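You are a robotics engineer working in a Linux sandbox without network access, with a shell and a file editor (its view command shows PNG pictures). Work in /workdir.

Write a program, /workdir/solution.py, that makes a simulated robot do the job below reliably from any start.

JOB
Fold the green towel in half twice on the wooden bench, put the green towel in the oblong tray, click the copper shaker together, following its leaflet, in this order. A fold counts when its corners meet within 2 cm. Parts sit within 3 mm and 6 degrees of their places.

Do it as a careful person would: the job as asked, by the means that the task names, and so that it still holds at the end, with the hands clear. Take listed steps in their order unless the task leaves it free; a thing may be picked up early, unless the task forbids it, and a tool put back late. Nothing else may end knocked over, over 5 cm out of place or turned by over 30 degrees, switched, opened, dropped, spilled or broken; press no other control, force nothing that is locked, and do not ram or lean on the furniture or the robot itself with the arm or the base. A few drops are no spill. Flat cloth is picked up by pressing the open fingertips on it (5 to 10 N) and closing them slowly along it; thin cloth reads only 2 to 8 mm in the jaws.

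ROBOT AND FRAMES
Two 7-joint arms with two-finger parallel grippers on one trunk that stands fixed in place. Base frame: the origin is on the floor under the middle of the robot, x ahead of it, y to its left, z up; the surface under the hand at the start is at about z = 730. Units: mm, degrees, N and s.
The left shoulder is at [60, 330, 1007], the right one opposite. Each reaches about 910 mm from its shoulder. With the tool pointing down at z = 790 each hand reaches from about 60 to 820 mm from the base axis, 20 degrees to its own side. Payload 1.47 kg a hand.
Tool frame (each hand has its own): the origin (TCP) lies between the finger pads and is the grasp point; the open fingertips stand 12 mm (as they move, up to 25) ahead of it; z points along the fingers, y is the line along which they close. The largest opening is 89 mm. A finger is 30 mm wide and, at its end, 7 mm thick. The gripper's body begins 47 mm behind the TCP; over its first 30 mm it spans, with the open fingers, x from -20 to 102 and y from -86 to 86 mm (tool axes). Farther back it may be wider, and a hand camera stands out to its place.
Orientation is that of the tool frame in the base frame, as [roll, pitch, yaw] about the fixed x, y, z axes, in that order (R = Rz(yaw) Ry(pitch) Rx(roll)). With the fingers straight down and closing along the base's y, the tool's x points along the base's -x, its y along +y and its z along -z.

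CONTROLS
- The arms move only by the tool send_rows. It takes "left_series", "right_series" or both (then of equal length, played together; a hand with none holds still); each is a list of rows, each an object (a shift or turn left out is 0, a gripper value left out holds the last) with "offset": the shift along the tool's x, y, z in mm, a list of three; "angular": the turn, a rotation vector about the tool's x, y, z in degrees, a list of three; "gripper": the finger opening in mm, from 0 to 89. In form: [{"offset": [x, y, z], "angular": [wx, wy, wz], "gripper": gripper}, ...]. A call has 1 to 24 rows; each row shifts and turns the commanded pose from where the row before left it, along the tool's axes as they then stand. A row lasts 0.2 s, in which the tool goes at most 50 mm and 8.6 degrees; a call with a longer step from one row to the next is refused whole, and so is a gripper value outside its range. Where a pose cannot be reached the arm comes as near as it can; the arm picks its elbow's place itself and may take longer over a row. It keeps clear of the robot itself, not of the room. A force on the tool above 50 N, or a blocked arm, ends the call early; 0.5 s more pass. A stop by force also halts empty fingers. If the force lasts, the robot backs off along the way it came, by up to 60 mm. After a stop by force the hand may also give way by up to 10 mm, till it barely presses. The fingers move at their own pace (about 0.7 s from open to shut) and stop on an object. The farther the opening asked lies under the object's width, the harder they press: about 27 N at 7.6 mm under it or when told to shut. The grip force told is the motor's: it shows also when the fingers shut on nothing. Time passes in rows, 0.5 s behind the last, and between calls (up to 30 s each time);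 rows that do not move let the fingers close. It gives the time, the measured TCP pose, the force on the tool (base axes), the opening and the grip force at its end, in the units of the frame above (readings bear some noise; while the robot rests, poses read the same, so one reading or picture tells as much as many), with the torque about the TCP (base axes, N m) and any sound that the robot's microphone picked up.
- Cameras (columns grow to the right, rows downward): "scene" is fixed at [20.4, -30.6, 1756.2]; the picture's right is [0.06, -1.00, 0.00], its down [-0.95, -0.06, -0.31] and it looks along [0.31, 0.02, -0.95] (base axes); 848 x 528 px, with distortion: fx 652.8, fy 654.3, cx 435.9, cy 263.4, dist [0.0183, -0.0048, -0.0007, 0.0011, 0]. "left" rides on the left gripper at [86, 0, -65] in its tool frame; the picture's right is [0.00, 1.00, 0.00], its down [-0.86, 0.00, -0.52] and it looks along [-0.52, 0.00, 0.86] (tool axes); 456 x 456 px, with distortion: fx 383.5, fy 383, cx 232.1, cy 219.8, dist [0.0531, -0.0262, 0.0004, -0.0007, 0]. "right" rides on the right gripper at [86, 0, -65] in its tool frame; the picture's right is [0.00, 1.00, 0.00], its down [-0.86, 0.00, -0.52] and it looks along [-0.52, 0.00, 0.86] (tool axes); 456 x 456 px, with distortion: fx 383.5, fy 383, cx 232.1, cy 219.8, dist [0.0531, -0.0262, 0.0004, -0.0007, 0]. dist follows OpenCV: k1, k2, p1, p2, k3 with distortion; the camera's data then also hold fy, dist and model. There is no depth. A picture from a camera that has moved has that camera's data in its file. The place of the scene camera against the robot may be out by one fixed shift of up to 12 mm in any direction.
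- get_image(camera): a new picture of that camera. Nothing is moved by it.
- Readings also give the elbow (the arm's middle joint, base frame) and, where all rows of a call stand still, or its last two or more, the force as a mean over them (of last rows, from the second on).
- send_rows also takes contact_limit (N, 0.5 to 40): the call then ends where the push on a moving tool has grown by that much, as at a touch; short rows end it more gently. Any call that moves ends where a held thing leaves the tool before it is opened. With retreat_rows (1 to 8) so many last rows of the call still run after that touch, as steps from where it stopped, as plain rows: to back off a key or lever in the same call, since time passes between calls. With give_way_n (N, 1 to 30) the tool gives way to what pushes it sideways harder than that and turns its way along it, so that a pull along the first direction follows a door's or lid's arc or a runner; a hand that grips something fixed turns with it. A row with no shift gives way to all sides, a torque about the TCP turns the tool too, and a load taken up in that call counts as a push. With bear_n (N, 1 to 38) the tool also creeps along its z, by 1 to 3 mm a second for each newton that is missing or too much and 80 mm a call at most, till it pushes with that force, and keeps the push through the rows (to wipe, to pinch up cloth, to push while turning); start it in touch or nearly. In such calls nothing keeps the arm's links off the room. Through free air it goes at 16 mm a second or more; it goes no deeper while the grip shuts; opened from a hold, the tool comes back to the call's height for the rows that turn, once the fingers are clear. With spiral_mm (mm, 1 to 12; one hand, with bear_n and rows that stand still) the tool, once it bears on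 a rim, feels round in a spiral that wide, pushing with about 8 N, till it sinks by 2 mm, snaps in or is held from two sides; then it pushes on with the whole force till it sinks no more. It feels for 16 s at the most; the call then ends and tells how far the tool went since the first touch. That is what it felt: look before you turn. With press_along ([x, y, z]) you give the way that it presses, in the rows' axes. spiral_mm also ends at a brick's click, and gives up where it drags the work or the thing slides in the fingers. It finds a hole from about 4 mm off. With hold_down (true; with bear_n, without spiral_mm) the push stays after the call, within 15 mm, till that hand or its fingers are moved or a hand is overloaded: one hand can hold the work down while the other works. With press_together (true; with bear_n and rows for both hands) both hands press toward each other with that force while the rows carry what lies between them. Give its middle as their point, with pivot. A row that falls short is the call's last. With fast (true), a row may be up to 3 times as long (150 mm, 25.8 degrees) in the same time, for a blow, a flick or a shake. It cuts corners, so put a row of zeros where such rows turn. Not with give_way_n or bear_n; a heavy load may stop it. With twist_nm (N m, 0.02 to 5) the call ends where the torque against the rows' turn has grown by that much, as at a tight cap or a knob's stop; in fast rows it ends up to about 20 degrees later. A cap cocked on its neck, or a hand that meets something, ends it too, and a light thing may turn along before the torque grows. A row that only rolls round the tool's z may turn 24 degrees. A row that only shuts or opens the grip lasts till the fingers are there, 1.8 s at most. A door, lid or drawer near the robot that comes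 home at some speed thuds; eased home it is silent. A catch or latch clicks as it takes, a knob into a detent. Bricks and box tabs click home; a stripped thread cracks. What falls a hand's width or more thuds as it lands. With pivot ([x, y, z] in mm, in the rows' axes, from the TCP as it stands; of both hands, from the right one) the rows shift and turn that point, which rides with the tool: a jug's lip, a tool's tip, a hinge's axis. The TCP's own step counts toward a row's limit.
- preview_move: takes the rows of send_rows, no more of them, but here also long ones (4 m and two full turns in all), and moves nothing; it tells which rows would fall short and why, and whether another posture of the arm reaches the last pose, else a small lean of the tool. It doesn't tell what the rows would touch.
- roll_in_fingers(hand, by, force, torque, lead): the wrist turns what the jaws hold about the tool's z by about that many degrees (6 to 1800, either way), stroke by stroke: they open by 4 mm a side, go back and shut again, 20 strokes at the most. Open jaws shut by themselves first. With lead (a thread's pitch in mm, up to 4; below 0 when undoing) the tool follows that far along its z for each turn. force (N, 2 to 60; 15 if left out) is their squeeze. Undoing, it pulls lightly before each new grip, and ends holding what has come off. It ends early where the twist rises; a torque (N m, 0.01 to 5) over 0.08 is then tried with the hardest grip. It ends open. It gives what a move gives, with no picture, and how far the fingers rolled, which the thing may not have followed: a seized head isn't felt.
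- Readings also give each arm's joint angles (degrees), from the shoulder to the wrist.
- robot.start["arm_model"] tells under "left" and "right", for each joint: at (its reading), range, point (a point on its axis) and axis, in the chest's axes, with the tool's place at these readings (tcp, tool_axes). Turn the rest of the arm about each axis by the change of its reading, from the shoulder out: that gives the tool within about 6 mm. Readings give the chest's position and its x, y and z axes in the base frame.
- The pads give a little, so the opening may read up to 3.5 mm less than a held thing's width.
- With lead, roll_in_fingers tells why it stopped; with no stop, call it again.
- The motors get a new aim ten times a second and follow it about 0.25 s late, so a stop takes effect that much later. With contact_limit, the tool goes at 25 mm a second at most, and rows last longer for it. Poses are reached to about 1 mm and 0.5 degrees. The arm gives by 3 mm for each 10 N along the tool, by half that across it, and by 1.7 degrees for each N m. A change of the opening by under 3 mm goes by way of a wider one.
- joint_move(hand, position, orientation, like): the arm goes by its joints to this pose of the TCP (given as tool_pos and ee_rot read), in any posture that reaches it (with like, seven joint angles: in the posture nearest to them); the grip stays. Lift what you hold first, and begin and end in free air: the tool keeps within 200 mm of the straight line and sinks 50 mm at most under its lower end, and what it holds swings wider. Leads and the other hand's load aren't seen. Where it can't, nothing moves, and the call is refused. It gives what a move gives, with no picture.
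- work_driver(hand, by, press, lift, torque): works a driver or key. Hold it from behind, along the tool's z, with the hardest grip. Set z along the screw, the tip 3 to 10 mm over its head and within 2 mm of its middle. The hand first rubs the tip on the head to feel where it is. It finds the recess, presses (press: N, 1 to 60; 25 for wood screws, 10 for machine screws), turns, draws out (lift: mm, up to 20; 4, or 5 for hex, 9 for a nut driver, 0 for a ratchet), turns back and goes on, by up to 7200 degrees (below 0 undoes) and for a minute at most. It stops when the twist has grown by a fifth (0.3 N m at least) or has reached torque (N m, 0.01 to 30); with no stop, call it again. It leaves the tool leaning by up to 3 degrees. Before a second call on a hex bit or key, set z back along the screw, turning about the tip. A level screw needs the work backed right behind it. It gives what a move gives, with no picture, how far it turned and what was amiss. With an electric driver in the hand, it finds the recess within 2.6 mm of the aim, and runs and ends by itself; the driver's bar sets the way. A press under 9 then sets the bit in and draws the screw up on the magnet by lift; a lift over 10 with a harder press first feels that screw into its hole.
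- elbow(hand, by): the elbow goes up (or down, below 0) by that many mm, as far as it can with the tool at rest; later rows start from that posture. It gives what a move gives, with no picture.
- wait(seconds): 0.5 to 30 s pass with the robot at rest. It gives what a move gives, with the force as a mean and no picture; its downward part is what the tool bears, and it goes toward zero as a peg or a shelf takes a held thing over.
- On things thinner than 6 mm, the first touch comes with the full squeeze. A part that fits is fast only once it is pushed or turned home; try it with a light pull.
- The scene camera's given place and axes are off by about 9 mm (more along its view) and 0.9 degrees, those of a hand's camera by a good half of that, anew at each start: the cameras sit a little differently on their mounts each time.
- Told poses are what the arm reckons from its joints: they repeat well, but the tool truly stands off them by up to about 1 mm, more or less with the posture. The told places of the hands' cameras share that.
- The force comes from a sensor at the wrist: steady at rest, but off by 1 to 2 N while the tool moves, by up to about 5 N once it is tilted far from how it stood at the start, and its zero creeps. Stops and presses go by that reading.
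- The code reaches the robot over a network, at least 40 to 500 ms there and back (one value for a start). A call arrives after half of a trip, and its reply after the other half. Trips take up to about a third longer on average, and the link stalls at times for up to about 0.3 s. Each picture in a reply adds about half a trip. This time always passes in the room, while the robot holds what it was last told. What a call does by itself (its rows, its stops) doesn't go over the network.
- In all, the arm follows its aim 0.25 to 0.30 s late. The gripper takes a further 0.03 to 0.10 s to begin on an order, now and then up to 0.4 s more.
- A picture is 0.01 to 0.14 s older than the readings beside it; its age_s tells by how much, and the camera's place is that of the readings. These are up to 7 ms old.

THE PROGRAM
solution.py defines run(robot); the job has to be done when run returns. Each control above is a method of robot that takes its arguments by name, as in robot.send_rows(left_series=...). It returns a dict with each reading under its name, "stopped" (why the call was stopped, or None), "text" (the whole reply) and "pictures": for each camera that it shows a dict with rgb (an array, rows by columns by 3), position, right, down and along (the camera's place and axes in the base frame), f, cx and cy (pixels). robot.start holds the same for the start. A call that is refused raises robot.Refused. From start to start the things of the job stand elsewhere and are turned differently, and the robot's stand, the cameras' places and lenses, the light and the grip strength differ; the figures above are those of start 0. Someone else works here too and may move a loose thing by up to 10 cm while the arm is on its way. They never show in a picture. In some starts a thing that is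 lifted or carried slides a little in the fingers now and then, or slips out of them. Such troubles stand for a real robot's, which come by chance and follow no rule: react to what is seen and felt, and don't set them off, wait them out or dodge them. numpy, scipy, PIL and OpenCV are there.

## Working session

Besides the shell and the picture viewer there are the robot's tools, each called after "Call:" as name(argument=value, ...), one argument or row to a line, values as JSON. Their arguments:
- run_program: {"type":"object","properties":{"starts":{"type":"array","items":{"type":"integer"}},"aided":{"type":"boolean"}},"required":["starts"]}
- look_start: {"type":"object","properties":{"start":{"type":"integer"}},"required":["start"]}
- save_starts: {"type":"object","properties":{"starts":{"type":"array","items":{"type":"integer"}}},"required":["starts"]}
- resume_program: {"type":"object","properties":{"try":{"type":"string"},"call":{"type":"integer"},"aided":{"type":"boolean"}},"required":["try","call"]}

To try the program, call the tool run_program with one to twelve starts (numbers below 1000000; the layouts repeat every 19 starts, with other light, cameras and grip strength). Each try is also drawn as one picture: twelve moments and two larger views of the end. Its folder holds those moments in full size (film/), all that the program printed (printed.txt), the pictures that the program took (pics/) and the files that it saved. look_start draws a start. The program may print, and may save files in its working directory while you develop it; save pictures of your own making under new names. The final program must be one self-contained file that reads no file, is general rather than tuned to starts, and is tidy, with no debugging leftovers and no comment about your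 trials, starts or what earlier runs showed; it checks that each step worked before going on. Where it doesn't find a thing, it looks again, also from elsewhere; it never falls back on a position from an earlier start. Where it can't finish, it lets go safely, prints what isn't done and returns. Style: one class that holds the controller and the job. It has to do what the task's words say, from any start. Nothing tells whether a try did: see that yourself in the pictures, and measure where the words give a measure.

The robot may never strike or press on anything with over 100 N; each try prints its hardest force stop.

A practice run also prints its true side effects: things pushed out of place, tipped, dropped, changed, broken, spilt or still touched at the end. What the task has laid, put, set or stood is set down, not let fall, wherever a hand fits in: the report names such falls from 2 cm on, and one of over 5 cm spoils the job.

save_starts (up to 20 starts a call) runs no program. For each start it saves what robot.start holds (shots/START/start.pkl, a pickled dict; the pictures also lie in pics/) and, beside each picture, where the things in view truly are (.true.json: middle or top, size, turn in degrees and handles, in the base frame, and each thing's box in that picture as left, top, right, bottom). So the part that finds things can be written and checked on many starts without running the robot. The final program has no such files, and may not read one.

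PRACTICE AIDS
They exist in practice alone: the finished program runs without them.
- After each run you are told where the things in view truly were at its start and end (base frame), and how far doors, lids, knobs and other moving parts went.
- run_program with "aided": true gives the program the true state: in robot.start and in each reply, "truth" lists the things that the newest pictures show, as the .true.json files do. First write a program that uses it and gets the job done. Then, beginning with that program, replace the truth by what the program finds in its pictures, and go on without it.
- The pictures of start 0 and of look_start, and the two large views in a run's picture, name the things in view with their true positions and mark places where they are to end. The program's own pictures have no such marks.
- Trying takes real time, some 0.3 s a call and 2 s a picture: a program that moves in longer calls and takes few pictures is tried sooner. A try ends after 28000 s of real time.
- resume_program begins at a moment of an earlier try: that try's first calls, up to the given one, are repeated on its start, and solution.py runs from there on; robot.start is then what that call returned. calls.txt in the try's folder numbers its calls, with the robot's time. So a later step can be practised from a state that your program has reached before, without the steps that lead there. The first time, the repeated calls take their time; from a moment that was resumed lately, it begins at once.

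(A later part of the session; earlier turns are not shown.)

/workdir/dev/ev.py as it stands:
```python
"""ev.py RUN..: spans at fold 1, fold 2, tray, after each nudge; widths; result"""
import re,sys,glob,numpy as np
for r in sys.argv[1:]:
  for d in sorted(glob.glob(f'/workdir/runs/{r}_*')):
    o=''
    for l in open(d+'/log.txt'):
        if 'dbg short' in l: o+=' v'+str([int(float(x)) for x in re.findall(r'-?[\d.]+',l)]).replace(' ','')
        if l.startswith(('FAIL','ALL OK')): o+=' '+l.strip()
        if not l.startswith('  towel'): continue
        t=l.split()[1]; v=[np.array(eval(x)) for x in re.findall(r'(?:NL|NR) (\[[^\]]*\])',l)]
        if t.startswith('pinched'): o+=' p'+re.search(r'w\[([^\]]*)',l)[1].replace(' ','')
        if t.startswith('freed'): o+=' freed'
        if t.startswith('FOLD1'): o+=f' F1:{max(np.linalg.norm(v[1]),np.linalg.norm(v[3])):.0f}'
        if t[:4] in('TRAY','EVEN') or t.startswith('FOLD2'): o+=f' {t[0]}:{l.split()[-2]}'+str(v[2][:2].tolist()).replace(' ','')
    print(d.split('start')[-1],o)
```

```bash
cd /workdir/dev; python3 s6.py 129 130; python3 ev.py 130; grep -v "^  *call" ../runs/130_start29/log.txt | cut -c1-230 | head -80; cat mo.py; ls ../runs/130_start29 | head -80
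```

```text
0   6.4 F1:-11,-3|-2,4 F2:-11,-3|-12,-1|-11,-6 turn:-12,-2|-13,0|-12,-6 pat:-11,-3|-13,-2|-16,-14 w8.4 span 22
14  4.3 F1:-11,-4|-1,3 F2:-11,-3|-6,17|-9,2 turn:-11,-3|-5,17|-10,2 pat:-10,-7|-4,11|-10,-6 w4.7 span 19
16  8.0 F1:-3,1|-4,9 F2:-3,1|-8,1|-6,-2 turn:-3,2|-8,1|-6,-3 pat:-3,0|-10,-8|-9,-15 w7.2 span 18
28  6.7 F1:-11,-3|-1,2 F2:-11,-3|-13,2|-9,-5 turn:-12,-2|-13,3|-10,-4 pat:-14,-8|-15,-8|-13,-13 w6.1 span 20
3   7.9 F1:-9,-2|-3,4 F2:-9,-2|-15,1|-14,-6 turn:-9,-1|-15,2|-15,-6 pat:-7,0|-13,1|-12,-7 w6.4 span 16
33  8.7 F1:-7,2|-10,8 F2:-7,2|-14,7|-6,1 turn:-7,3|-14,7|-7,0 pat:-7,0|-15,-1|-12,-14 w8.1 span 21
7   7.5 F1:-8,-1|-2,5 F2:-8,0|-11,1|-10,-5 turn:-8,0|-11,1|-10,-5 pat:-6,-6|-9,-6|-8,-15 w4.4 span 18
9   11.6/12.0/4.1 F1:-5,0|-5,10 F2:-5,2|-13,-12|-8,-16 turn:-6,2|-13,-13|-8,-17 pat:-5,1|-14,-13|-11,-17 w6.0 span 22
1   10.4/6.1 F1:0,2|-4,8 F2:-2,2|9,19|7,7 turn:-2,1|10,18|7,6 pat:-1,2|8,19|7,8 w6.1 span 21
102 8.0 F1:-4,1|-2,7 F2:-5,2|3,7|5,4 turn:-5,1|3,7|5,3 pat:-4,1|1,5|3,1 w6.4 span 9
107 6.7 F1:0,0|1,9 F2:0,0|11,7|12,4 turn:0,-1|11,5|12,2 pat:-5,-16|5,-20|2,-25 w4.0 span 26
11  9.6/10.9/9.6 F1:-2,3|-7,11 F2:-2,3|-4,1|1,-3 turn:-2,3|-5,1|0,-4 pat:-3,2|-6,-7|-6,-16 w9.9 span 19
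13  8.5 F1:2,2|-2,10 F2:2,3|2,8|6,7 turn:2,2|2,7|5,6 pat:1,3|0,6|1,1 w4.8 span 7
142 8.1 F1:1,-1|-1,10 F2:0,0|5,4|6,3 turn:0,0|6,3|7,2 pat:0,-1|4,3|3,-4 w5.1 span 8
143 8.4 F1:-16,0|5,5 F2:-20,0|-9,8|-12,3 turn:-19,2|-8,8|-12,3 pat:-20,-2|-11,2|-16,-7 w8.0 span 20
164 7.5 F1:-4,0|-4,7 F2:-3,1|1,6|3,0 turn:-4,1|1,4|2,-2 pat:-5,-4|-1,0|-2,-8 w5.4 span 11
166 7.6 F1:-1,2|-3,9 F2:-2,3|0,7|2,7 turn:-2,2|-2,6|1,5 pat:0,-1|-1,-5|-3,-15 w4.8 span 16
17  10.6/10.3/7.6 F1:1,2|-2,10 F2:0,2|6,8|8,8 turn:1,2|7,7|9,7 pat:-1,3|4,6|4,4 w9.1 span 8
29  6.8 F1:-15,-2|-7,10 F2:-16,1|34,-19|-10,-1 turn:-15,2|33,-22|-11,-1 pat:-15,-3|34,-19|-13,-7 w5.2 span 52
8   6.0 F1:1,-2|6,6 F2:-1,-1|11,6|10,4 turn:-1,-1|11,4|10,3 pat:-1,-4|10,3|8,-5 w7.1 span 13
F1    [[-5.1, -0.2], [-2.4, 7.4]] sd [[5.5, 2.0], [3.6, 2.7]]
F2    [[-5.7, 0.5], [-1.2, 3.9], [-1.8, 0.3]] sd [[5.7, 2.0], [11.7, 8.2], [8.3, 5.8]]
turn  [[-5.8, 0.6], [-1.2, 3.3], [-2.2, -0.4]] sd [[5.6, 1.7], [11.7, 8.4], [8.6, 5.5]]
lift  [[-5.6, 0.6], [-1.3, 3.2], [-3.3, -2.3]] sd [[5.5, 1.7], [11.9, 7.9], [8.0, 5.7]]
drag  [[-5.8, -1.8], [-2.2, -1.4], [-4.8, -8.4]] sd [[5.3, 4.4], [11.4, 9.6], [7.5, 8.3]]
pat   [[-5.8, -2.2], [-2.3, -1.6], [-5.2, -8.7]] sd [[5.5, 4.5], [11.4, 9.3], [7.7, 7.9]]
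1  p2.9,2.9 F1:11 p10.4 p6.1 F:21[7,7] p7.2 T:21[-6,-8] E:21[-7,-8] E:21[-8,6] v[-12,-8] E:20[-14,6] v[-5,-8] ALL OK
102  p3.2,2.4 F1:9 p8.0 F:12[5,4] p8.0 T:9[-2,0] E:9[-3,-1] E:9[-1,3] v[-6,-8] ALL OK
107  p2.4,2.4 F1:11 p6.7 F:15[12,4] p4.0 T:28[-2,27] E:26[-2,25] E:26[25,1] v[-25,-7] E:18[6,7] v[-6,-12] ALL OK
11  p2.9,3.8 F1:15 p9.6 p10.9 p9.6 F:10[1,-3] p11.2 T:19[6,16] E:19[6,16] E:19[15,-5] v[-16,-1] E:12[5,-3] v[-5,-4] ALL OK
13  p5.2,2.8 F1:12 p8.5 F:10[6,7] p11.2 T:7[-1,-1] E:7[-1,-1] E:8[-2,1] v[-5,-1] ALL OK
142  p3.3,2.7 F1:12 p8.1 F:9[6,3] p6.3 T:9[-3,5] E:8[-3,4] E:7[3,3] v[-8,-4] E:7[-3,3] v[-3,-4] ALL OK
143  freed p2.8,3.2 F1:19 p8.4 F:20[-12,3] p12.0 T:20[15,7] E:20[16,7] E:19[7,-15] v[-9,-9] E:20[3,-16] v[-4,-9] ALL OK
164  p2.7,2.7 F1:9 p7.5 F:9[3,0] p7.1 T:12[2,9] E:11[2,8] E:11[7,-2] v[-11,-5] E:11[2,-1] v[-6,-4] ALL OK
166  p2.7,2.7 F1:11 p7.6 F:9[2,7] p7.1 T:16[3,15] E:16[3,15] E:16[14,-5] v[-14,0] E:10[8,-1] v[-9,-2] ALL OK
17  p3.4,2.7 F1:12 p10.6 p10.3 p7.6 F:13[8,8] p10.3 T:8[-4,-1] E:8[-4,-4] E:8[-4,4] v[-2,-7] ALL OK
29  freed p2.9,3.1 F1:19 p6.8 F:54[-10,-1] p5.5 T:51[13,6] E:52[13,7] E:52[7,-13] v[-6,-9] E:51[4,-12] v[-7,-8] ALL OK
8  p2.7,2.7 F1:10 p6.0 F:14[10,4] p8.3 T:13[-9,8] E:13[-8,5] E:13[4,8] v[-11,-9] E:16[-7,11] v[-4,-12] ALL OK
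29 {'shaker': 0, 'ev': 8}
#1 [rise<do]  t=1.1 l [445.3, 125.6, 1059.7] [-180, 0, 0] F[0.1, 0.2, 0.5] w88.8 g0.0 J[40, -9, -12, 111, -2, 78, -150] M[-0.01, 0.02, -0.01] | r [486.6, -371.1, 1059.4] [-180, 0, 0] F[0.0, 0.2, -0.4] w88.8 g0.0 J[76, -32, -64, 11
#2 [park<do] joint_move t=4.9 r [299.8, -470.1, 1050.5] [0, 0, 0] F[0.2, -0.1, 0.1] w88.8 g0.1 J[-29, -40, -1, 138, -1, 82, -30] M[0.01, 0.02, 0.01]
#3 [park<do] joint_move t=8.3 l [299.9, 470.2, 1049.6] [0, 0, 0] F[0.3, 0.1, -0.2] w88.8 g0.1 J[-28, -40, -1, 138, -1, 82, -29] M[-0.01, 0.06, -0.02]
#4 PIC p001_scene find_towel<do
#5 [view_from_above<calibrate] joint_move t=11.6 l [405.9, 51.7, 1009.2] [-142, -7, 9] F[-0.3, 0.6, -0.1] w88.8 g0.0 J[30, -4, 4, 114, 11, 74, -112] M[-0.07, -0.03, 0.03]
#6 PIC p002_left view_from_above<calibrate
#7 [view_from_above<calibrate] joint_move t=17.7 l [464.5, 146.6, 1009.2] [79, 11, -2] F[-0.4, 0.5, -0.3] w88.8 g0.1 J[19, -4, 10, 114, -10, 74, 111] M[-0.05, -0.03, -0.03]
#8 PIC p003_left view_from_above<calibrate
#9 [view_from_above<calibrate] joint_move t=20.4 l [387.3, 89.2, 1123.4] [0, 0, -26] F[0.3, 0.2, -0.1] w88.8 g0.1 J[43, -29, 2, 126, -19, 65, 50] M[-0.05, 0.04, -0.03]
#10 PIC p004_left view_from_above<calibrate
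#11 [view_from_above<find_tray] joint_move t=24.3 l [401.4, 419.5, 1081.9] [0, 0, -28] F[0.1, -0.1, -0.2] w88.8 g0.1 J[-20, -47, 0, 146, 12, 54, -24] M[0.0, 0.01, -0.01]
#12 PIC p005_left view_from_above<find_tray
   dbg tray 0.71
  tray err [-1.  1.] -1 [432.0, 408.0]
#13 [park<do] joint_move t=27.0 l [299.9, 470.4, 1050.7] [0, 0, 0] F[-0.4, 0.1, -0.4] w88.8 g0.0 J[-29, -40, -1, 138, -1, 82, -30] M[-0.01, -0.05, -0.01]
#14 [view_from_above<calibrate] joint_move t=30.9 r [479.7, 36.4, 1009.6] [-63, -10, -5] F[-0.5, -0.1, 0.5] w88.8 g0.1 J[43, 19, 4, 86, -12, 79, 112] M[0.03, -0.07, 0.02]
#15 PIC p006_right view_from_above<calibrate
#16 [view_from_above<calibrate] joint_move t=36.7 r [398.8, 112.4, 1008.9] [157, 4, 10] F[0.0, 0.2, -0.3] w88.8 g0.1 J[45, 19, 4, 86, 10, 79, -110] M[-0.03, 0.0, 0.02]
#17 PIC p007_right view_from_above<calibrate
#18 [view_from_above<calibrate] joint_move t=41.7 r [387.3, 89.8, 1123.3] [0, 0, -26] F[-0.1, -0.2, -0.7] w88.8 g0.1 J[61, 0, 0, 98, -24, 71, 67] M[0.04, -0.07, 0.03]
#19 PIC p008_right view_from_above<calibrate
#20 [view_from_above<find_parts] joint_move t=45.6 r [433.0, -377.8, 1058.7] [-100, -4, 1] F[0.1, 0.1, 0.1] w88.8 g0.1 J[-5, -20, 0, 122, -4, 79, 95] M[0.0, 0.02, 0.01]
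#21 PIC p009_right view_from_above<find_parts
#22 [view_from_above<find_parts] joint_move t=49.0 r [413.5, -263.0, 1109.9] [11, 6, -31] F[0.2, -0.3, -0.4] w88.8 g0.0 J[11, -48, 0, 144, 0, 53, 0] M[0.06, 0.0, 0.02]
#23 PIC p010_right view_from_above<find_parts
#24 [view_from_above<find_parts] joint_move t=52.5 r [390.5, -150.1, 1058.2] [121, 4, 2] F[0.5, 0.0, -0.1] w88.8 g0.1 J[27, -20, -1, 122, 4, 78, -95] M[0.01, 0.07, 0.0]
#25 PIC p011_right view_from_above<find_parts
   dbg boot [ 480. -193.] 0.96
   dbg strainer [ 345. -187.] 0.96
   dbg dome [ 567. -259.] 0.96
   dbg cap [ 282. -280.] 0.92
   dbg filled 1382
   dbg lie tin 0:0.88 86:0.37 180:0.53
   dbg lie tin 0:0.96
  parts found 0.96 (0, 0.0) 5 tin [436, -315, 730, 818] t0
#26 [view_from_above<survey_towel] joint_move t=61.5 r [350.3, 89.3, 1122.2] [0, 0, -28] F[-0.2, -0.2, -0.1] w88.8 g0.0 J[54, -5, 11, 103, -26, 71, 72] M[0.02, -0.03, 0.01]
#27 PIC p012_right view_from_above<survey_towel
   dbg pull -111.19 -6.0 -2.38 [ -0.51 -19.37]
#28 [slide<shift_corners] joint_move t=65.4 r [371.0, -39.5, 909.8] [89, 0, 0] F[0.2, 0.4, 0.0] w88.8 g0.2 J[47, -4, -4, 132, 0, 52, -46] M[-0.05, 0.05, 0.01]
#29 [slide<shift_corners] joint_move t=67.3 l [375.7, 240.4, 910.2] [-90, 0, 0] F[-0.4, 0.4, -0.3] w88.8 g0.1 J[16, -24, 0, 150, 0, 54, -75] M[-0.04, -0.05, 0.0]
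#30 [touch<slide]  t=69.4 l [375.5, 240.7, 762.4] [-90, 0, 0] F[0.1, 0.5, 0.0] w70.0 g0.0 J[16, 0, 0, 158, 0, 22, -75] M[-0.07, 0.01, 0.0] | r [369.7, -38.7, 763.3] [90, 0, 0] F[0.3, -0.1, -0.1] w70.0 g0.1 J[42, 14, 1, 138, -1, 28
#31 [touch<slide] B t=72.1 l [376.2, 240.5, 750.0] [-90, 0, 0] F[-0.8, 0.7, 4.7] w70.3 g0.8 J[16, 3, 0, 158, 0, 19, -75] M[-0.03, 0.06, -0.01] | r [370.3, -38.9, 750.4] [90, 0, 0] F[-0.6, -1.1, 5.2] w70.3 g1.3 J[42, 16, 1, 138, -1
#32 [slide<shift_corners] B t=73.7 l [375.2, 220.9, 750.2] [-90, 0, 0] F[0.4, 0.8, 3.8] w70.3 g1.6 J[18, 4, 1, 157, 0, 19, -71] M[0.04, -0.01, -0.02] | r [371.2, -58.0, 750.5] [89, 0, 0] F[0.0, 1.5, 5.0] w70.3 g1.2 J[40, 15, 1, 14
#33 [rise<slide]  t=75.5 l [373.2, 221.1, 946.9] [-90, 0, 0] F[-0.2, 0.5, -0.2] w70.0 g0.1 J[18, -26, 1, 145, 1, 60, -72] M[-0.08, 0.0, -0.02] | r [370.6, -59.8, 947.1] [89, 0, 0] F[0.1, -0.2, 0.1] w70.0 g0.1 J[38, -10, 2, 131, 1,
  towel slid ((-1.0, -19.0), (-1.0, -19.0)) NL [314, 301, 731] FL-NL [288, 12, 2] NR-NL [-5, -421, 0] FR-NR [297, 14, 1] top 737 open 0.99 span 523 523
#34 [park<draw_near] joint_move t=77.5 l [300.1, 470.4, 1050.3] [0, 0, 0] F[0.1, 0.3, -0.2] w70.0 g0.1 J[-29, -40, -1, 138, -1, 82, -30] M[-0.04, 0.01, -0.01]
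#35 [grip<view_from_above]  t=79.2 r [370.6, -59.6, 947.0] [90, 0, 0] F[-0.1, -0.3, 0.0] w88.8 g0.1 J[38, -10, 2, 131, 1, 59, -49] M[0.04, -0.01, 0.01]
#36 [view_from_above<survey_towel] joint_move t=82.6 r [345.1, 77.7, 1122.0] [0, 0, -28] F[-0.3, -0.6, -0.5] w88.8 g0.0 J[64, -7, 2, 106, -27, 71, 72] M[0.07, -0.06, 0.04]
#37 PIC p013_right view_from_above<survey_towel
   dbg free -1.73
#38 [pull_tray_off<free_towel] joint_move t=85.3 r [550.3, 138.0, 910.0] [-1, 0, 0] F[-0.2, -0.4, -0.4] w88.8 g0.1 J[44, 47, 0, 57, 0, 76, 45] M[0.04, -0.04, 0.01]
#39 [pull_tray_off<free_towel] joint_move t=88.2 l [531.7, 506.2, 913.0] [-2, 0, 0] F[0.3, 0.3, -0.4] w70.0 g0.0 J[-24, 10, 3, 114, -1, 56, -22] M[-0.04, 0.06, -0.01]
#40 [pull_tray_off<free_towel]  t=92.3 l [530.9, 505.6, 763.7] [-1, 0, 0] F[-2.2, 1.0, 4.0] w2.9 g25.3 J[-20, 25, 0, 121, 0, 34, -22] M[-0.09, -0.3, 0.01]
#41 [touch<pull_tray_off]  t=94.3 r [550.0, 138.3, 763.6] [-2, 0, 0] F[0.1, -0.2, 0.1] w0.0 g22.8 J[44, 56, 0, 67, 0, 57, 45] M[0.03, 0.02, 0.01]
#42 [touch<pull_tray_off] B t=97.0 r [552.1, 139.6, 756.5] [-1, 0, 0] F[-1.9, -1.6, 9.9] w0.0 g22.4 J[43, 57, 0, 66, 0, 57, 45] M[-0.01, 0.04, 0.01]
#43 [pull_tray_off<free_towel] B t=99.4 r [556.7, 144.3, 756.7] [-1, 1, -1] F[-5.4, -5.8, 36.3] w0.0 g22.5 J[43, 58, 0, 65, 0, 56, 45] M[-0.16, 0.4, 0.04]
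#44 [pull_tray_off<free_towel]  t=100.6 l [532.5, 513.2, 763.9] [-2, 0, 0] F[0.0, -1.5, 1.6] w2.9 g25.7 J[-21, 26, 0, 120, 0, 34, -23] M[-0.13, -0.33, -0.17]
  towel tug 8 1.5 [-5.6, -5.7, 36.7] NL [315, 303, 731] FL-NL [288, 20, 3] NR-NL [1, -417, 0] FR-NR [295, 15, 1] top 737 open 0.99 span 523 523
#45 [pull_tray_off<free_towel]  t=101.6 l [532.1, 517.0, 763.7] [-2, 0, 0] F[-0.6, -4.6, 3.0] w2.9 g26.0 J[-21, 26, 0, 120, 1, 34, -24] M[-0.08, -0.39, -0.11]
  towel tug 12 4.6 [-5.0, -5.1, 35.5] NL [315, 303, 731] FL-NL [286, 21, 2] NR-NL [1, -416, 0] FR-NR [296, 14, 1] top 737 open 0.99 span 522 522
#46 [pull_tray_off<free_towel]  t=102.7 l [533.0, 519.6, 763.6] [-2, 0, 0] F[0.5, -6.1, 5.1] w3.1 g25.3 J[-22, 26, 0, 119, 1, 35, -24] M[-0.05, 0.03, -0.15]
  towel tug 16 6.1 [-4.0, -4.0, 34.3] NL [315, 304, 731] FL-NL [286, 21, 0] NR-NL [1, -416, 0] FR-NR [298, 15, 1] top 737 open 0.99 span 522 522
#47 [pull_tray_off<free_towel]  t=103.8 l [532.2, 523.8, 763.6] [-1, 0, 0] F[-0.3, -9.7, 5.9] w3.1 g25.3 J[-22, 26, 0, 119, 1, 35, -24] M[-0.2, -0.23, -0.16]
  towel tug 20 9.7 [-2.6, -1.9, 33.7] NL [317, 306, 731] FL-NL [284, 24, 0] NR-NL [2, -417, 0] FR-NR [299, 19, 1] top 737 open 0.99 span 523 523
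#48 [pull_tray_off<free_towel]  t=104.9 l [533.1, 526.4, 763.4] [-2, 0, 0] F[-0.6, -13.4, 8.5] w3.1 g25.2 J[-22, 27, 0, 118, 1, 36, -25] M[-0.36, -0.2, -0.18]
  towel tug 24 13.4 [-2.3, -0.2, 33.8] NL [318, 307, 731] FL-NL [282, 25, 0] NR-NL [2, -417, 0] FR-NR [300, 21, 1] top 737 open 0.99 span 523 523
#49 [pull_tray_off<free_towel]  t=106.2 l [532.6, 533.5, 763.5] [-2, 0, 0] F[1.0, -14.8, 8.2] w3.1 g25.0 J[-23, 27, -1, 118, 0, 36, -26] M[-0.37, 0.06, -0.17]
  towel tug 28 14.8 [-1.9, 2.0, 34.9] NL [319, 310, 731] FL-NL [280, 29, 2] NR-NL [7, -419, 0] FR-NR [299, 29, 1] top 739 open 0.98 span 525 525
#50 [pull_tray_off<free_towel]  t=107.2 l [532.6, 535.0, 763.5] [-1, 0, 0] F[-0.3, -17.8, 9.9] w3.1 g25.8 J[-23, 27, -1, 118, 1, 36, -26] M[-0.44, 0.15, -0.38]
  towel tug 32 17.8 [0.0, 3.9, 33.7] NL [320, 311, 731] FL-NL [280, 29, 2] NR-NL [7, -420, 0] FR-NR [299, 30, 1] top 740 open 0.97 span 525 525
#51 [pull_tray_off<free_towel]  t=108.5 l [532.5, 539.8, 763.6] [-1, 0, 0] F[-1.1, -21.3, 12.4] w3.1 g25.4 J[-23, 27, -1, 117, 1, 36, -26] M[-0.52, 0.33, -0.22]
  towel tug 36 21.3 [-0.7, 5.8, 35.4] NL [321, 314, 731] FL-NL [280, 31, 3] NR-NL [9, -421, 0] FR-NR [298, 34, 1] top 742 open 0.96 span 527 527
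#52 [pull_tray_off<free_towel]  t=109.6 l [532.8, 543.4, 763.4] [-2, 0, 0] F[-1.1, -24.0, 13.7] w3.1 g25.2 J[-24, 28, -1, 117, 1, 36, -27] M[-0.58, 0.38, -0.32]
  towel tug 40 24.0 [1.5, 8.6, 33.4] NL [321, 315, 731] FL-NL [279, 33, 4] NR-NL [11, -421, 0] FR-NR [298, 36, 1] top 743 open 0.97 span 527 527
#53 [pull_tray_off<free_towel]  t=110.6 l [528.1, 572.7, 763.3] [1, 2, 0] F[-0.7, 2.4, 9.2] w3.1 g25.3 J[-24, 28, -3, 116, 0, 35, -26] M[-0.16, 0.4, 0.26]
  towel tug 44 -2.4 [-0.2, 6.5, 35.8] NL [321, 316, 731] FL-NL [293, 8, 0] NR-NL [12, -422, 0] FR-NR [298, 37, 1] top 742 open 0.97 span 514 514
#54 [pull_tray_off<free_towel]  t=112.7 l [532.9, 529.2, 763.2] [-2, 0, -1] F[0.1, 5.5, 6.8] w3.1 g25.3 J[-22, 26, -1, 119, 1, 34, -25] M[-0.05, -0.1, -0.14]
#55 [grip<pull_tray_off]  t=115.9 l [533.7, 527.8, 761.8] [-2, 0, 0] F[0.0, 0.3, -0.1] w43.9 g0.1 J[-22, 27, 0, 118, 1, 35, -26] M[-0.05, 0.02, -0.01]
#56 [rise<pull_tray_off]  t=118.6 l [533.3, 521.8, 945.2] [-2, 0, 0] F[0.0, 0.8, 0.4] w43.9 g0.0 J[-21, 9, -1, 110, 0, 61, -25] M[-0.1, 0.01, -0.01] | r [554.5, 145.4, 913.1] [-1, 0, 0] F[-0.1, 0.0, -0.4] w0.0 g23.1 J[44, 50, 1, 5
"""mo.py RUN_startN:pic..: raw pictures side by side"""
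import sys,glob,cv2,numpy as np
a=[cv2.imread(glob.glob(f'/workdir/runs/{x.split(":")[0]}/p{int(x.split(":")[1]):03d}_*.png')[0]) for x in sys.argv[1:]]
n=3 if len(a)<=6 else 4; s=456 if n==3 else 330; a=[cv2.resize(i,(s,s),interpolation=cv2.INTER_AREA) for i in a]
for i,x in zip(a,sys.argv[1:]): cv2.putText(i,x,(4,16),0,0.5,(0,255,255),1)
a+=[a[0]*0]*(-len(a)%n); cv2.imwrite('/workdir/my/a.png',np.vstack([np.hstack(a[i:i+n]) for i in range(0,len(a),n)]))
calls.txt
film
film.png
log.txt
p001_scene.pkl
p001_scene.png
p002_left.pkl
p002_left.png
p003_left.pkl
p003_left.png
p004_left.pkl
p004_left.png
p005_left.pkl
p005_left.png
p006_right.pkl
p006_right.png
p007_right.pkl
p007_right.png
p008_right.pkl
p008_right.png
p009_right.pkl
p009_right.png
p010_right.pkl
p010_right.png
p011_right.pkl
p011_right.png
p012_right.pkl
p012_right.png
p013_right.pkl
p013_right.png
p014_left.pkl
p014_left.png
p015_right.pkl
p015_right.png
p016_right.pkl
p016_right.png
p017_left.pkl
p017_left.png
p018_right.pkl
p018_right.png
p019_left.pkl
p019_left.png
p020_scene.pkl
p020_scene.png
p021_scene.pkl
p021_scene.png
p022_left.pkl
p022_left.png
p023_left.pkl
p023_left.png
p024_left.pkl
p024_left.png
p025_left.pkl
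p025_left.png
p026_left.pkl
p026_left.png
p027_left.pkl
p027_left.png
p028_left.pkl
p028_left.png
p029_left.pkl
p029_left.png
p030_left.pkl
p030_left.png
p031_left.pkl
p031_left.png
p032_left.pkl
p032_left.png
p033_left.pkl
p033_left.png
pics
printed.txt
solution.py
```

```bash
cd /workdir/dev; cat b3_corner.py
```

```text
def weave(view, origin, first, second, size, z):
    """A plan of the towel's pattern, free of shading, that runs from `origin` along two directions."""
    steps = plan_grid((0, 0), size, 0.0)
    points = origin + steps[..., :1] * first + steps[..., 1:2] * second
    return chroma(sample(view, at_height(points, z)), 1.3)[0]


def see_top_corner(towel, flat, z):
    """The folded towel's uppermost corner, and the way from it out to the near and right edges of the lower layers.

    That corner is known by the pattern that it showed on the `flat` towel, and is sought within one repeat of it.
    """
    pattern = weave(flat.view, corner(flat, -1, -1) + 4 * (flat.left + flat.ahead), flat.left, flat.ahead,
                    (88, 44), CLOTH_Z)
    close = towel.outline[np.linalg.norm(towel.outline - corner(towel, -1, -1), axis=1) < 25]
    tip, matches = sum(way * (close @ way).min() for way in (towel.ahead, towel.left)), [(0.45, np.zeros(2))]
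    for turn in range(-24, 25, 2):
        ahead = direction(bearing(towel.ahead) + turn)
        seen = weave(towel.view, tip - 3 * (ahead + across(ahead)), ahead, across(ahead), (126, 78), z)
        _, score, _, (u, v) = cv2.minMaxLoc(cv2.matchTemplate(seen, pattern, cv2.TM_CCOEFF_NORMED))
        matches.append((score - v / 200, (7 - u) * ahead + (7 - v) * across(ahead)))
    DBG("match", max(m[0] for m in matches))
    way = max(matches, key=lambda match: match[0])[1]
    return tip - way, way
```

```bash
cd /workdir/dev; grep -E "towel |dbg|PIC" ../runs/130_start29/log.txt | cut -c1-200 | sed -n '35,90p'; python3 mo.py 130_start29:16 130_start29:19 130_start29:22 130_start143:16 130_start143:19 130_start143:22; grep -E "towel |dbg|PIC" ../runs/130_start143/log.txt | cut -c1-200 | sed -n '35,70p'
```

```text
  towel freed NL [324, 315, 731] FL-NL [297, -4, 0] NR-NL [8, -422, 0] FR-NR [298, 35, 1] top 746 open 0.97 span 508 508
#61 PIC p014_left view_from_above<find_tray
   dbg tray 0.61
#65 PIC p015_right view_from_above<survey_towel
   dbg free 21.05
   dbg slack 38.97
  towel slid ((1.0, -39.0), (0.0, 0.0)) NL [325, 305, 731] FL-NL [296, 3, 0] NR-NL [1, -421, 0] FR-NR [295, 6, 1] top 733 open 1.0 span 517 517
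#75 PIC p016_right view_from_above<survey_towel
   dbg slack 2.0
  towel pinched w[2.9, 3.1] NL [327, 306, 731] FL-NL [262, -13, 12] NR-NL [1, -422, 0] FR-NR [257, 10, 2] top 750 open 0.94 span 486 486
  towel over NL [324, 307, 731] FL-NL [45, -12, 56] NR-NL [-1, -423, 0] FR-NR [44, 7, 46] top 797 open 0.5 span 423 423
#82 PIC p017_left sight_corner<first_fold
#83 PIC p018_right sight_corner<first_fold
  towel down NL [324, 307, 731] FL-NL [36, -10, 25] NR-NL [-1, -422, 0] FR-NR [36, 8, 16] top 766 open 0.5 span 422 422
  towel opened NL [323, 306, 731] FL-NL [-14, -3, 9] NR-NL [-1, -421, 0] FR-NR [1, 10, 17] top 750 open 0.51 span 421 421
  towel FOLD1 NL [323, 306, 731] FL-NL [-15, -2, 7] NR-NL [-2, -419, 0] FR-NR [-7, 10, 15] top 748 open 0.51 span 419 419
#94 PIC p019_left view_from_above<survey_towel
   dbg sides [295.01 295.03 416.  ] [146.03 145.25 410.  ]
   dbg room [0. 0.] 49.0 49.0
  towel pinched w[6.8] NL [324, 302, 731] FL-NL [-14, -2, 7] NR-NL [15, -407, 9] FR-NR [-7, 23, 31] top 771 open 0.48 span 407 407
#99 PIC p020_scene sight_corner<second_fold
  towel lifted NL [324, 303, 731] FL-NL [-14, -1, 7] NR-NL [6, -332, 61] FR-NR [4, 18, 41] top 833 open 0.41 span 338 332
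#101 PIC p021_scene stayed_behind<second_fold
   dbg rest [79.06 85.38]
  towel down NL [324, 310, 731] FL-NL [-15, -2, 5] NR-NL [5, -55, 15] FR-NR [39, 31, -2] top 787 open 0.25 span 63 63
  towel opened NL [324, 310, 731] FL-NL [-15, -1, 5] NR-NL [6, -17, 35] FR-NR [33, 1, -31] top 766 open 0.27 span 56 56
  towel FOLD2 NL [328, 308, 731] FL-NL [-16, 1, 0] NR-NL [-10, -1, 12] FR-NR [44, -18, -9] top 749 open 0.27 span 54 54
#120 PIC p022_left view_from_above<survey_towel
   dbg sides [146.03 145.25 205.  ] [148.86 148.27 205.  ]
#122 PIC p023_left view_from_above<find_tray
   dbg tray 0.65
  towel slid ((72.0, -139.0)) NL [361, 21, 731] FL-NL [-1, -16, 0] NR-NL [1, -11, 12] FR-NR [20, 45, -9] top 750 open 0.27 span 55 55
#131 PIC p024_left view_from_above<survey_towel
  towel slid ((-2.0, 1.0)) NL [506, -26, 731] FL-NL [15, -2, 0] NR-NL [11, 1, 12] FR-NR [-44, 21, -9] top 750 open 0.28 span 54 54
#140 PIC p025_left view_from_above<survey_towel
#142 PIC p026_left view_from_above<find_tray
   dbg tray 0.66
#151 PIC p027_left view_from_above<find_tray
   dbg tray 0.68
   dbg turned [2. 2.] 0.0
  towel pinched w[5.5] NL [513, -24, 731] FL-NL [16, -2, 0] NR-NL [11, 0, 12] FR-NR [-44, 21, -9] top 763 open 0.22 span 54 54
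  towel lifted w5.2 NL [529, -8, 731] FL-NL [16, 1, 0] NR-NL [11, 1, 12] FR-NR [-46, 17, -9] top 802 open 0.21 span 54 54
  towel dragged w5.2 NL [545, 279, 735] FL-NL [16, 3, 0] NR-NL [13, 6, 11] FR-NR [-47, 12, -8] top 806 open 0.21 span 52 52
  towel down NL [546, 290, 735] FL-NL [15, 3, 0] NR-NL [13, 6, 10] FR-NR [-47, 13, -7] top 781 open 0.22 span 52 52
  towel opened NL [546, 290, 735] FL-NL [15, 3, 0] NR-NL [13, 6, 10] FR-NR [-47, 12, -7] top 763 open 0.26 span 51 51
  towel TRAY NL [546, 290, 735] FL-NL [15, 3, 0] NR-NL [13, 6, 10] FR-NR [-47, 12, -7] top 763 open 0.26 span 51 51
  towel slid ((0.0, 0.0)) NL [546, 289, 735] FL-NL [15, 3, 0] NR-NL [13, 7, 10] FR-NR [-47, 12, -7] top 757 open 0.26 span 52 52
  towel EVENpat NL [546, 289, 735] FL-NL [15, 3, 0] NR-NL [13, 7, 10] FR-NR [-47, 12, -7] top 757 open 0.26 span 52 52
#169 PIC p028_left view_from_above<survey_towel
#171 PIC p029_left view_from_above<find_tray
   dbg tray 0.7
   dbg inside -2.36 [146.66 149.4  218.07] [7.11 4.46]
#173 PIC p030_left view_from_above<find_tray
   dbg tray 0.7
#182 PIC p031_left view_from_above<find_tray
   dbg tray 0.69
   dbg tray 0.71
#62 PIC p015_right view_from_above<survey_towel
   dbg free 23.59
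   dbg slack 24.98
  towel slid ((0.0, -25.0), (0.0, 0.0)) NL [319, 304, 731] FL-NL [293, 11, 0] NR-NL [0, -421, 0] FR-NR [300, 14, 1] top 732 open 1.0 span 522 522
#72 PIC p016_right view_from_above<survey_towel
   dbg slack 3.0
  towel pinched w[2.8, 3.2] NL [321, 304, 731] FL-NL [271, 7, 4] NR-NL [2, -421, 0] FR-NR [260, 16, 1] top 746 open 0.95 span 506 506
  towel over NL [315, 304, 731] FL-NL [57, 1, 49] NR-NL [-5, -421, 0] FR-NR [54, 5, 48] top 792 open 0.51 span 429 427
#79 PIC p017_left sight_corner<first_fold
#80 PIC p018_right sight_corner<first_fold
  towel down NL [315, 304, 731] FL-NL [42, 3, 18] NR-NL [-5, -421, 0] FR-NR [39, 7, 16] top 760 open 0.51 span 427 427
  towel opened NL [314, 303, 731] FL-NL [-15, -1, 10] NR-NL [-5, -420, 0] FR-NR [11, 5, 17] top 748 open 0.51 span 420 420
  towel FOLD1 NL [315, 303, 731] FL-NL [-16, 0, 10] NR-NL [-5, -420, 0] FR-NR [5, 5, 13] top 747 open 0.52 span 420 420
#91 PIC p019_left view_from_above<survey_towel
   dbg sides [293.14 301.24 421.02] [145.22 147.17 420.04]
   dbg room [0. 0.] 49.0 49.0
  towel pinched w[8.4] NL [314, 300, 731] FL-NL [-15, -1, 10] NR-NL [10, -411, 4] FR-NR [14, 19, 30] top 767 open 0.49 span 411 411
#96 PIC p020_scene sight_corner<second_fold
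  towel lifted NL [314, 300, 731] FL-NL [-15, 0, 10] NR-NL [14, -342, 58] FR-NR [3, 24, 33] top 826 open 0.41 span 347 343
#98 PIC p021_scene stayed_behind<second_fold
   dbg rest [62.77 69.32]
  towel down NL [316, 304, 731] FL-NL [-18, 0, 6] NR-NL [4, -59, 13] FR-NR [10, 28, 30] top 783 open 0.25 span 63 63
  towel opened NL [316, 304, 731] FL-NL [-18, 0, 0] NR-NL [-7, 1, 19] FR-NR [6, 7, -17] top 757 open 0.27 span 22 19
  towel FOLD2 NL [321, 300, 731] FL-NL [-20, 0, 0] NR-NL [-12, 3, 9] FR-NR [3, 5, -8] top 754 open 0.27 span 20 20
#119 PIC p022_left view_from_above<survey_towel
   dbg sides [145.22 147.17 210.02] [152.55 154.16 205.  ]
#121 PIC p023_left view_from_above<find_tray
   dbg tray 0.73
  towel slid ((77.0, -131.0)) NL [357, 19, 731] FL-NL [-1, -19, 0] NR-NL [-3, -12, 10] FR-NR [-5, 4, -9] top 754 open 0.27 span 19 19
#130 PIC p024_left view_from_above<survey_towel
  towel slid ((-1.0, -0.0)) NL [505, -28, 731] FL-NL [19, -2, 0] NR-NL [12, -3, 10] FR-NR [-4, -5, -9] top 754 open 0.28 span 19 19
#139 PIC p025_left view_from_above<survey_towel
#141 PIC p026_left view_from_above<find_tray
   dbg tray 0.74
#150 PIC p027_left view_from_above<find_tray
```

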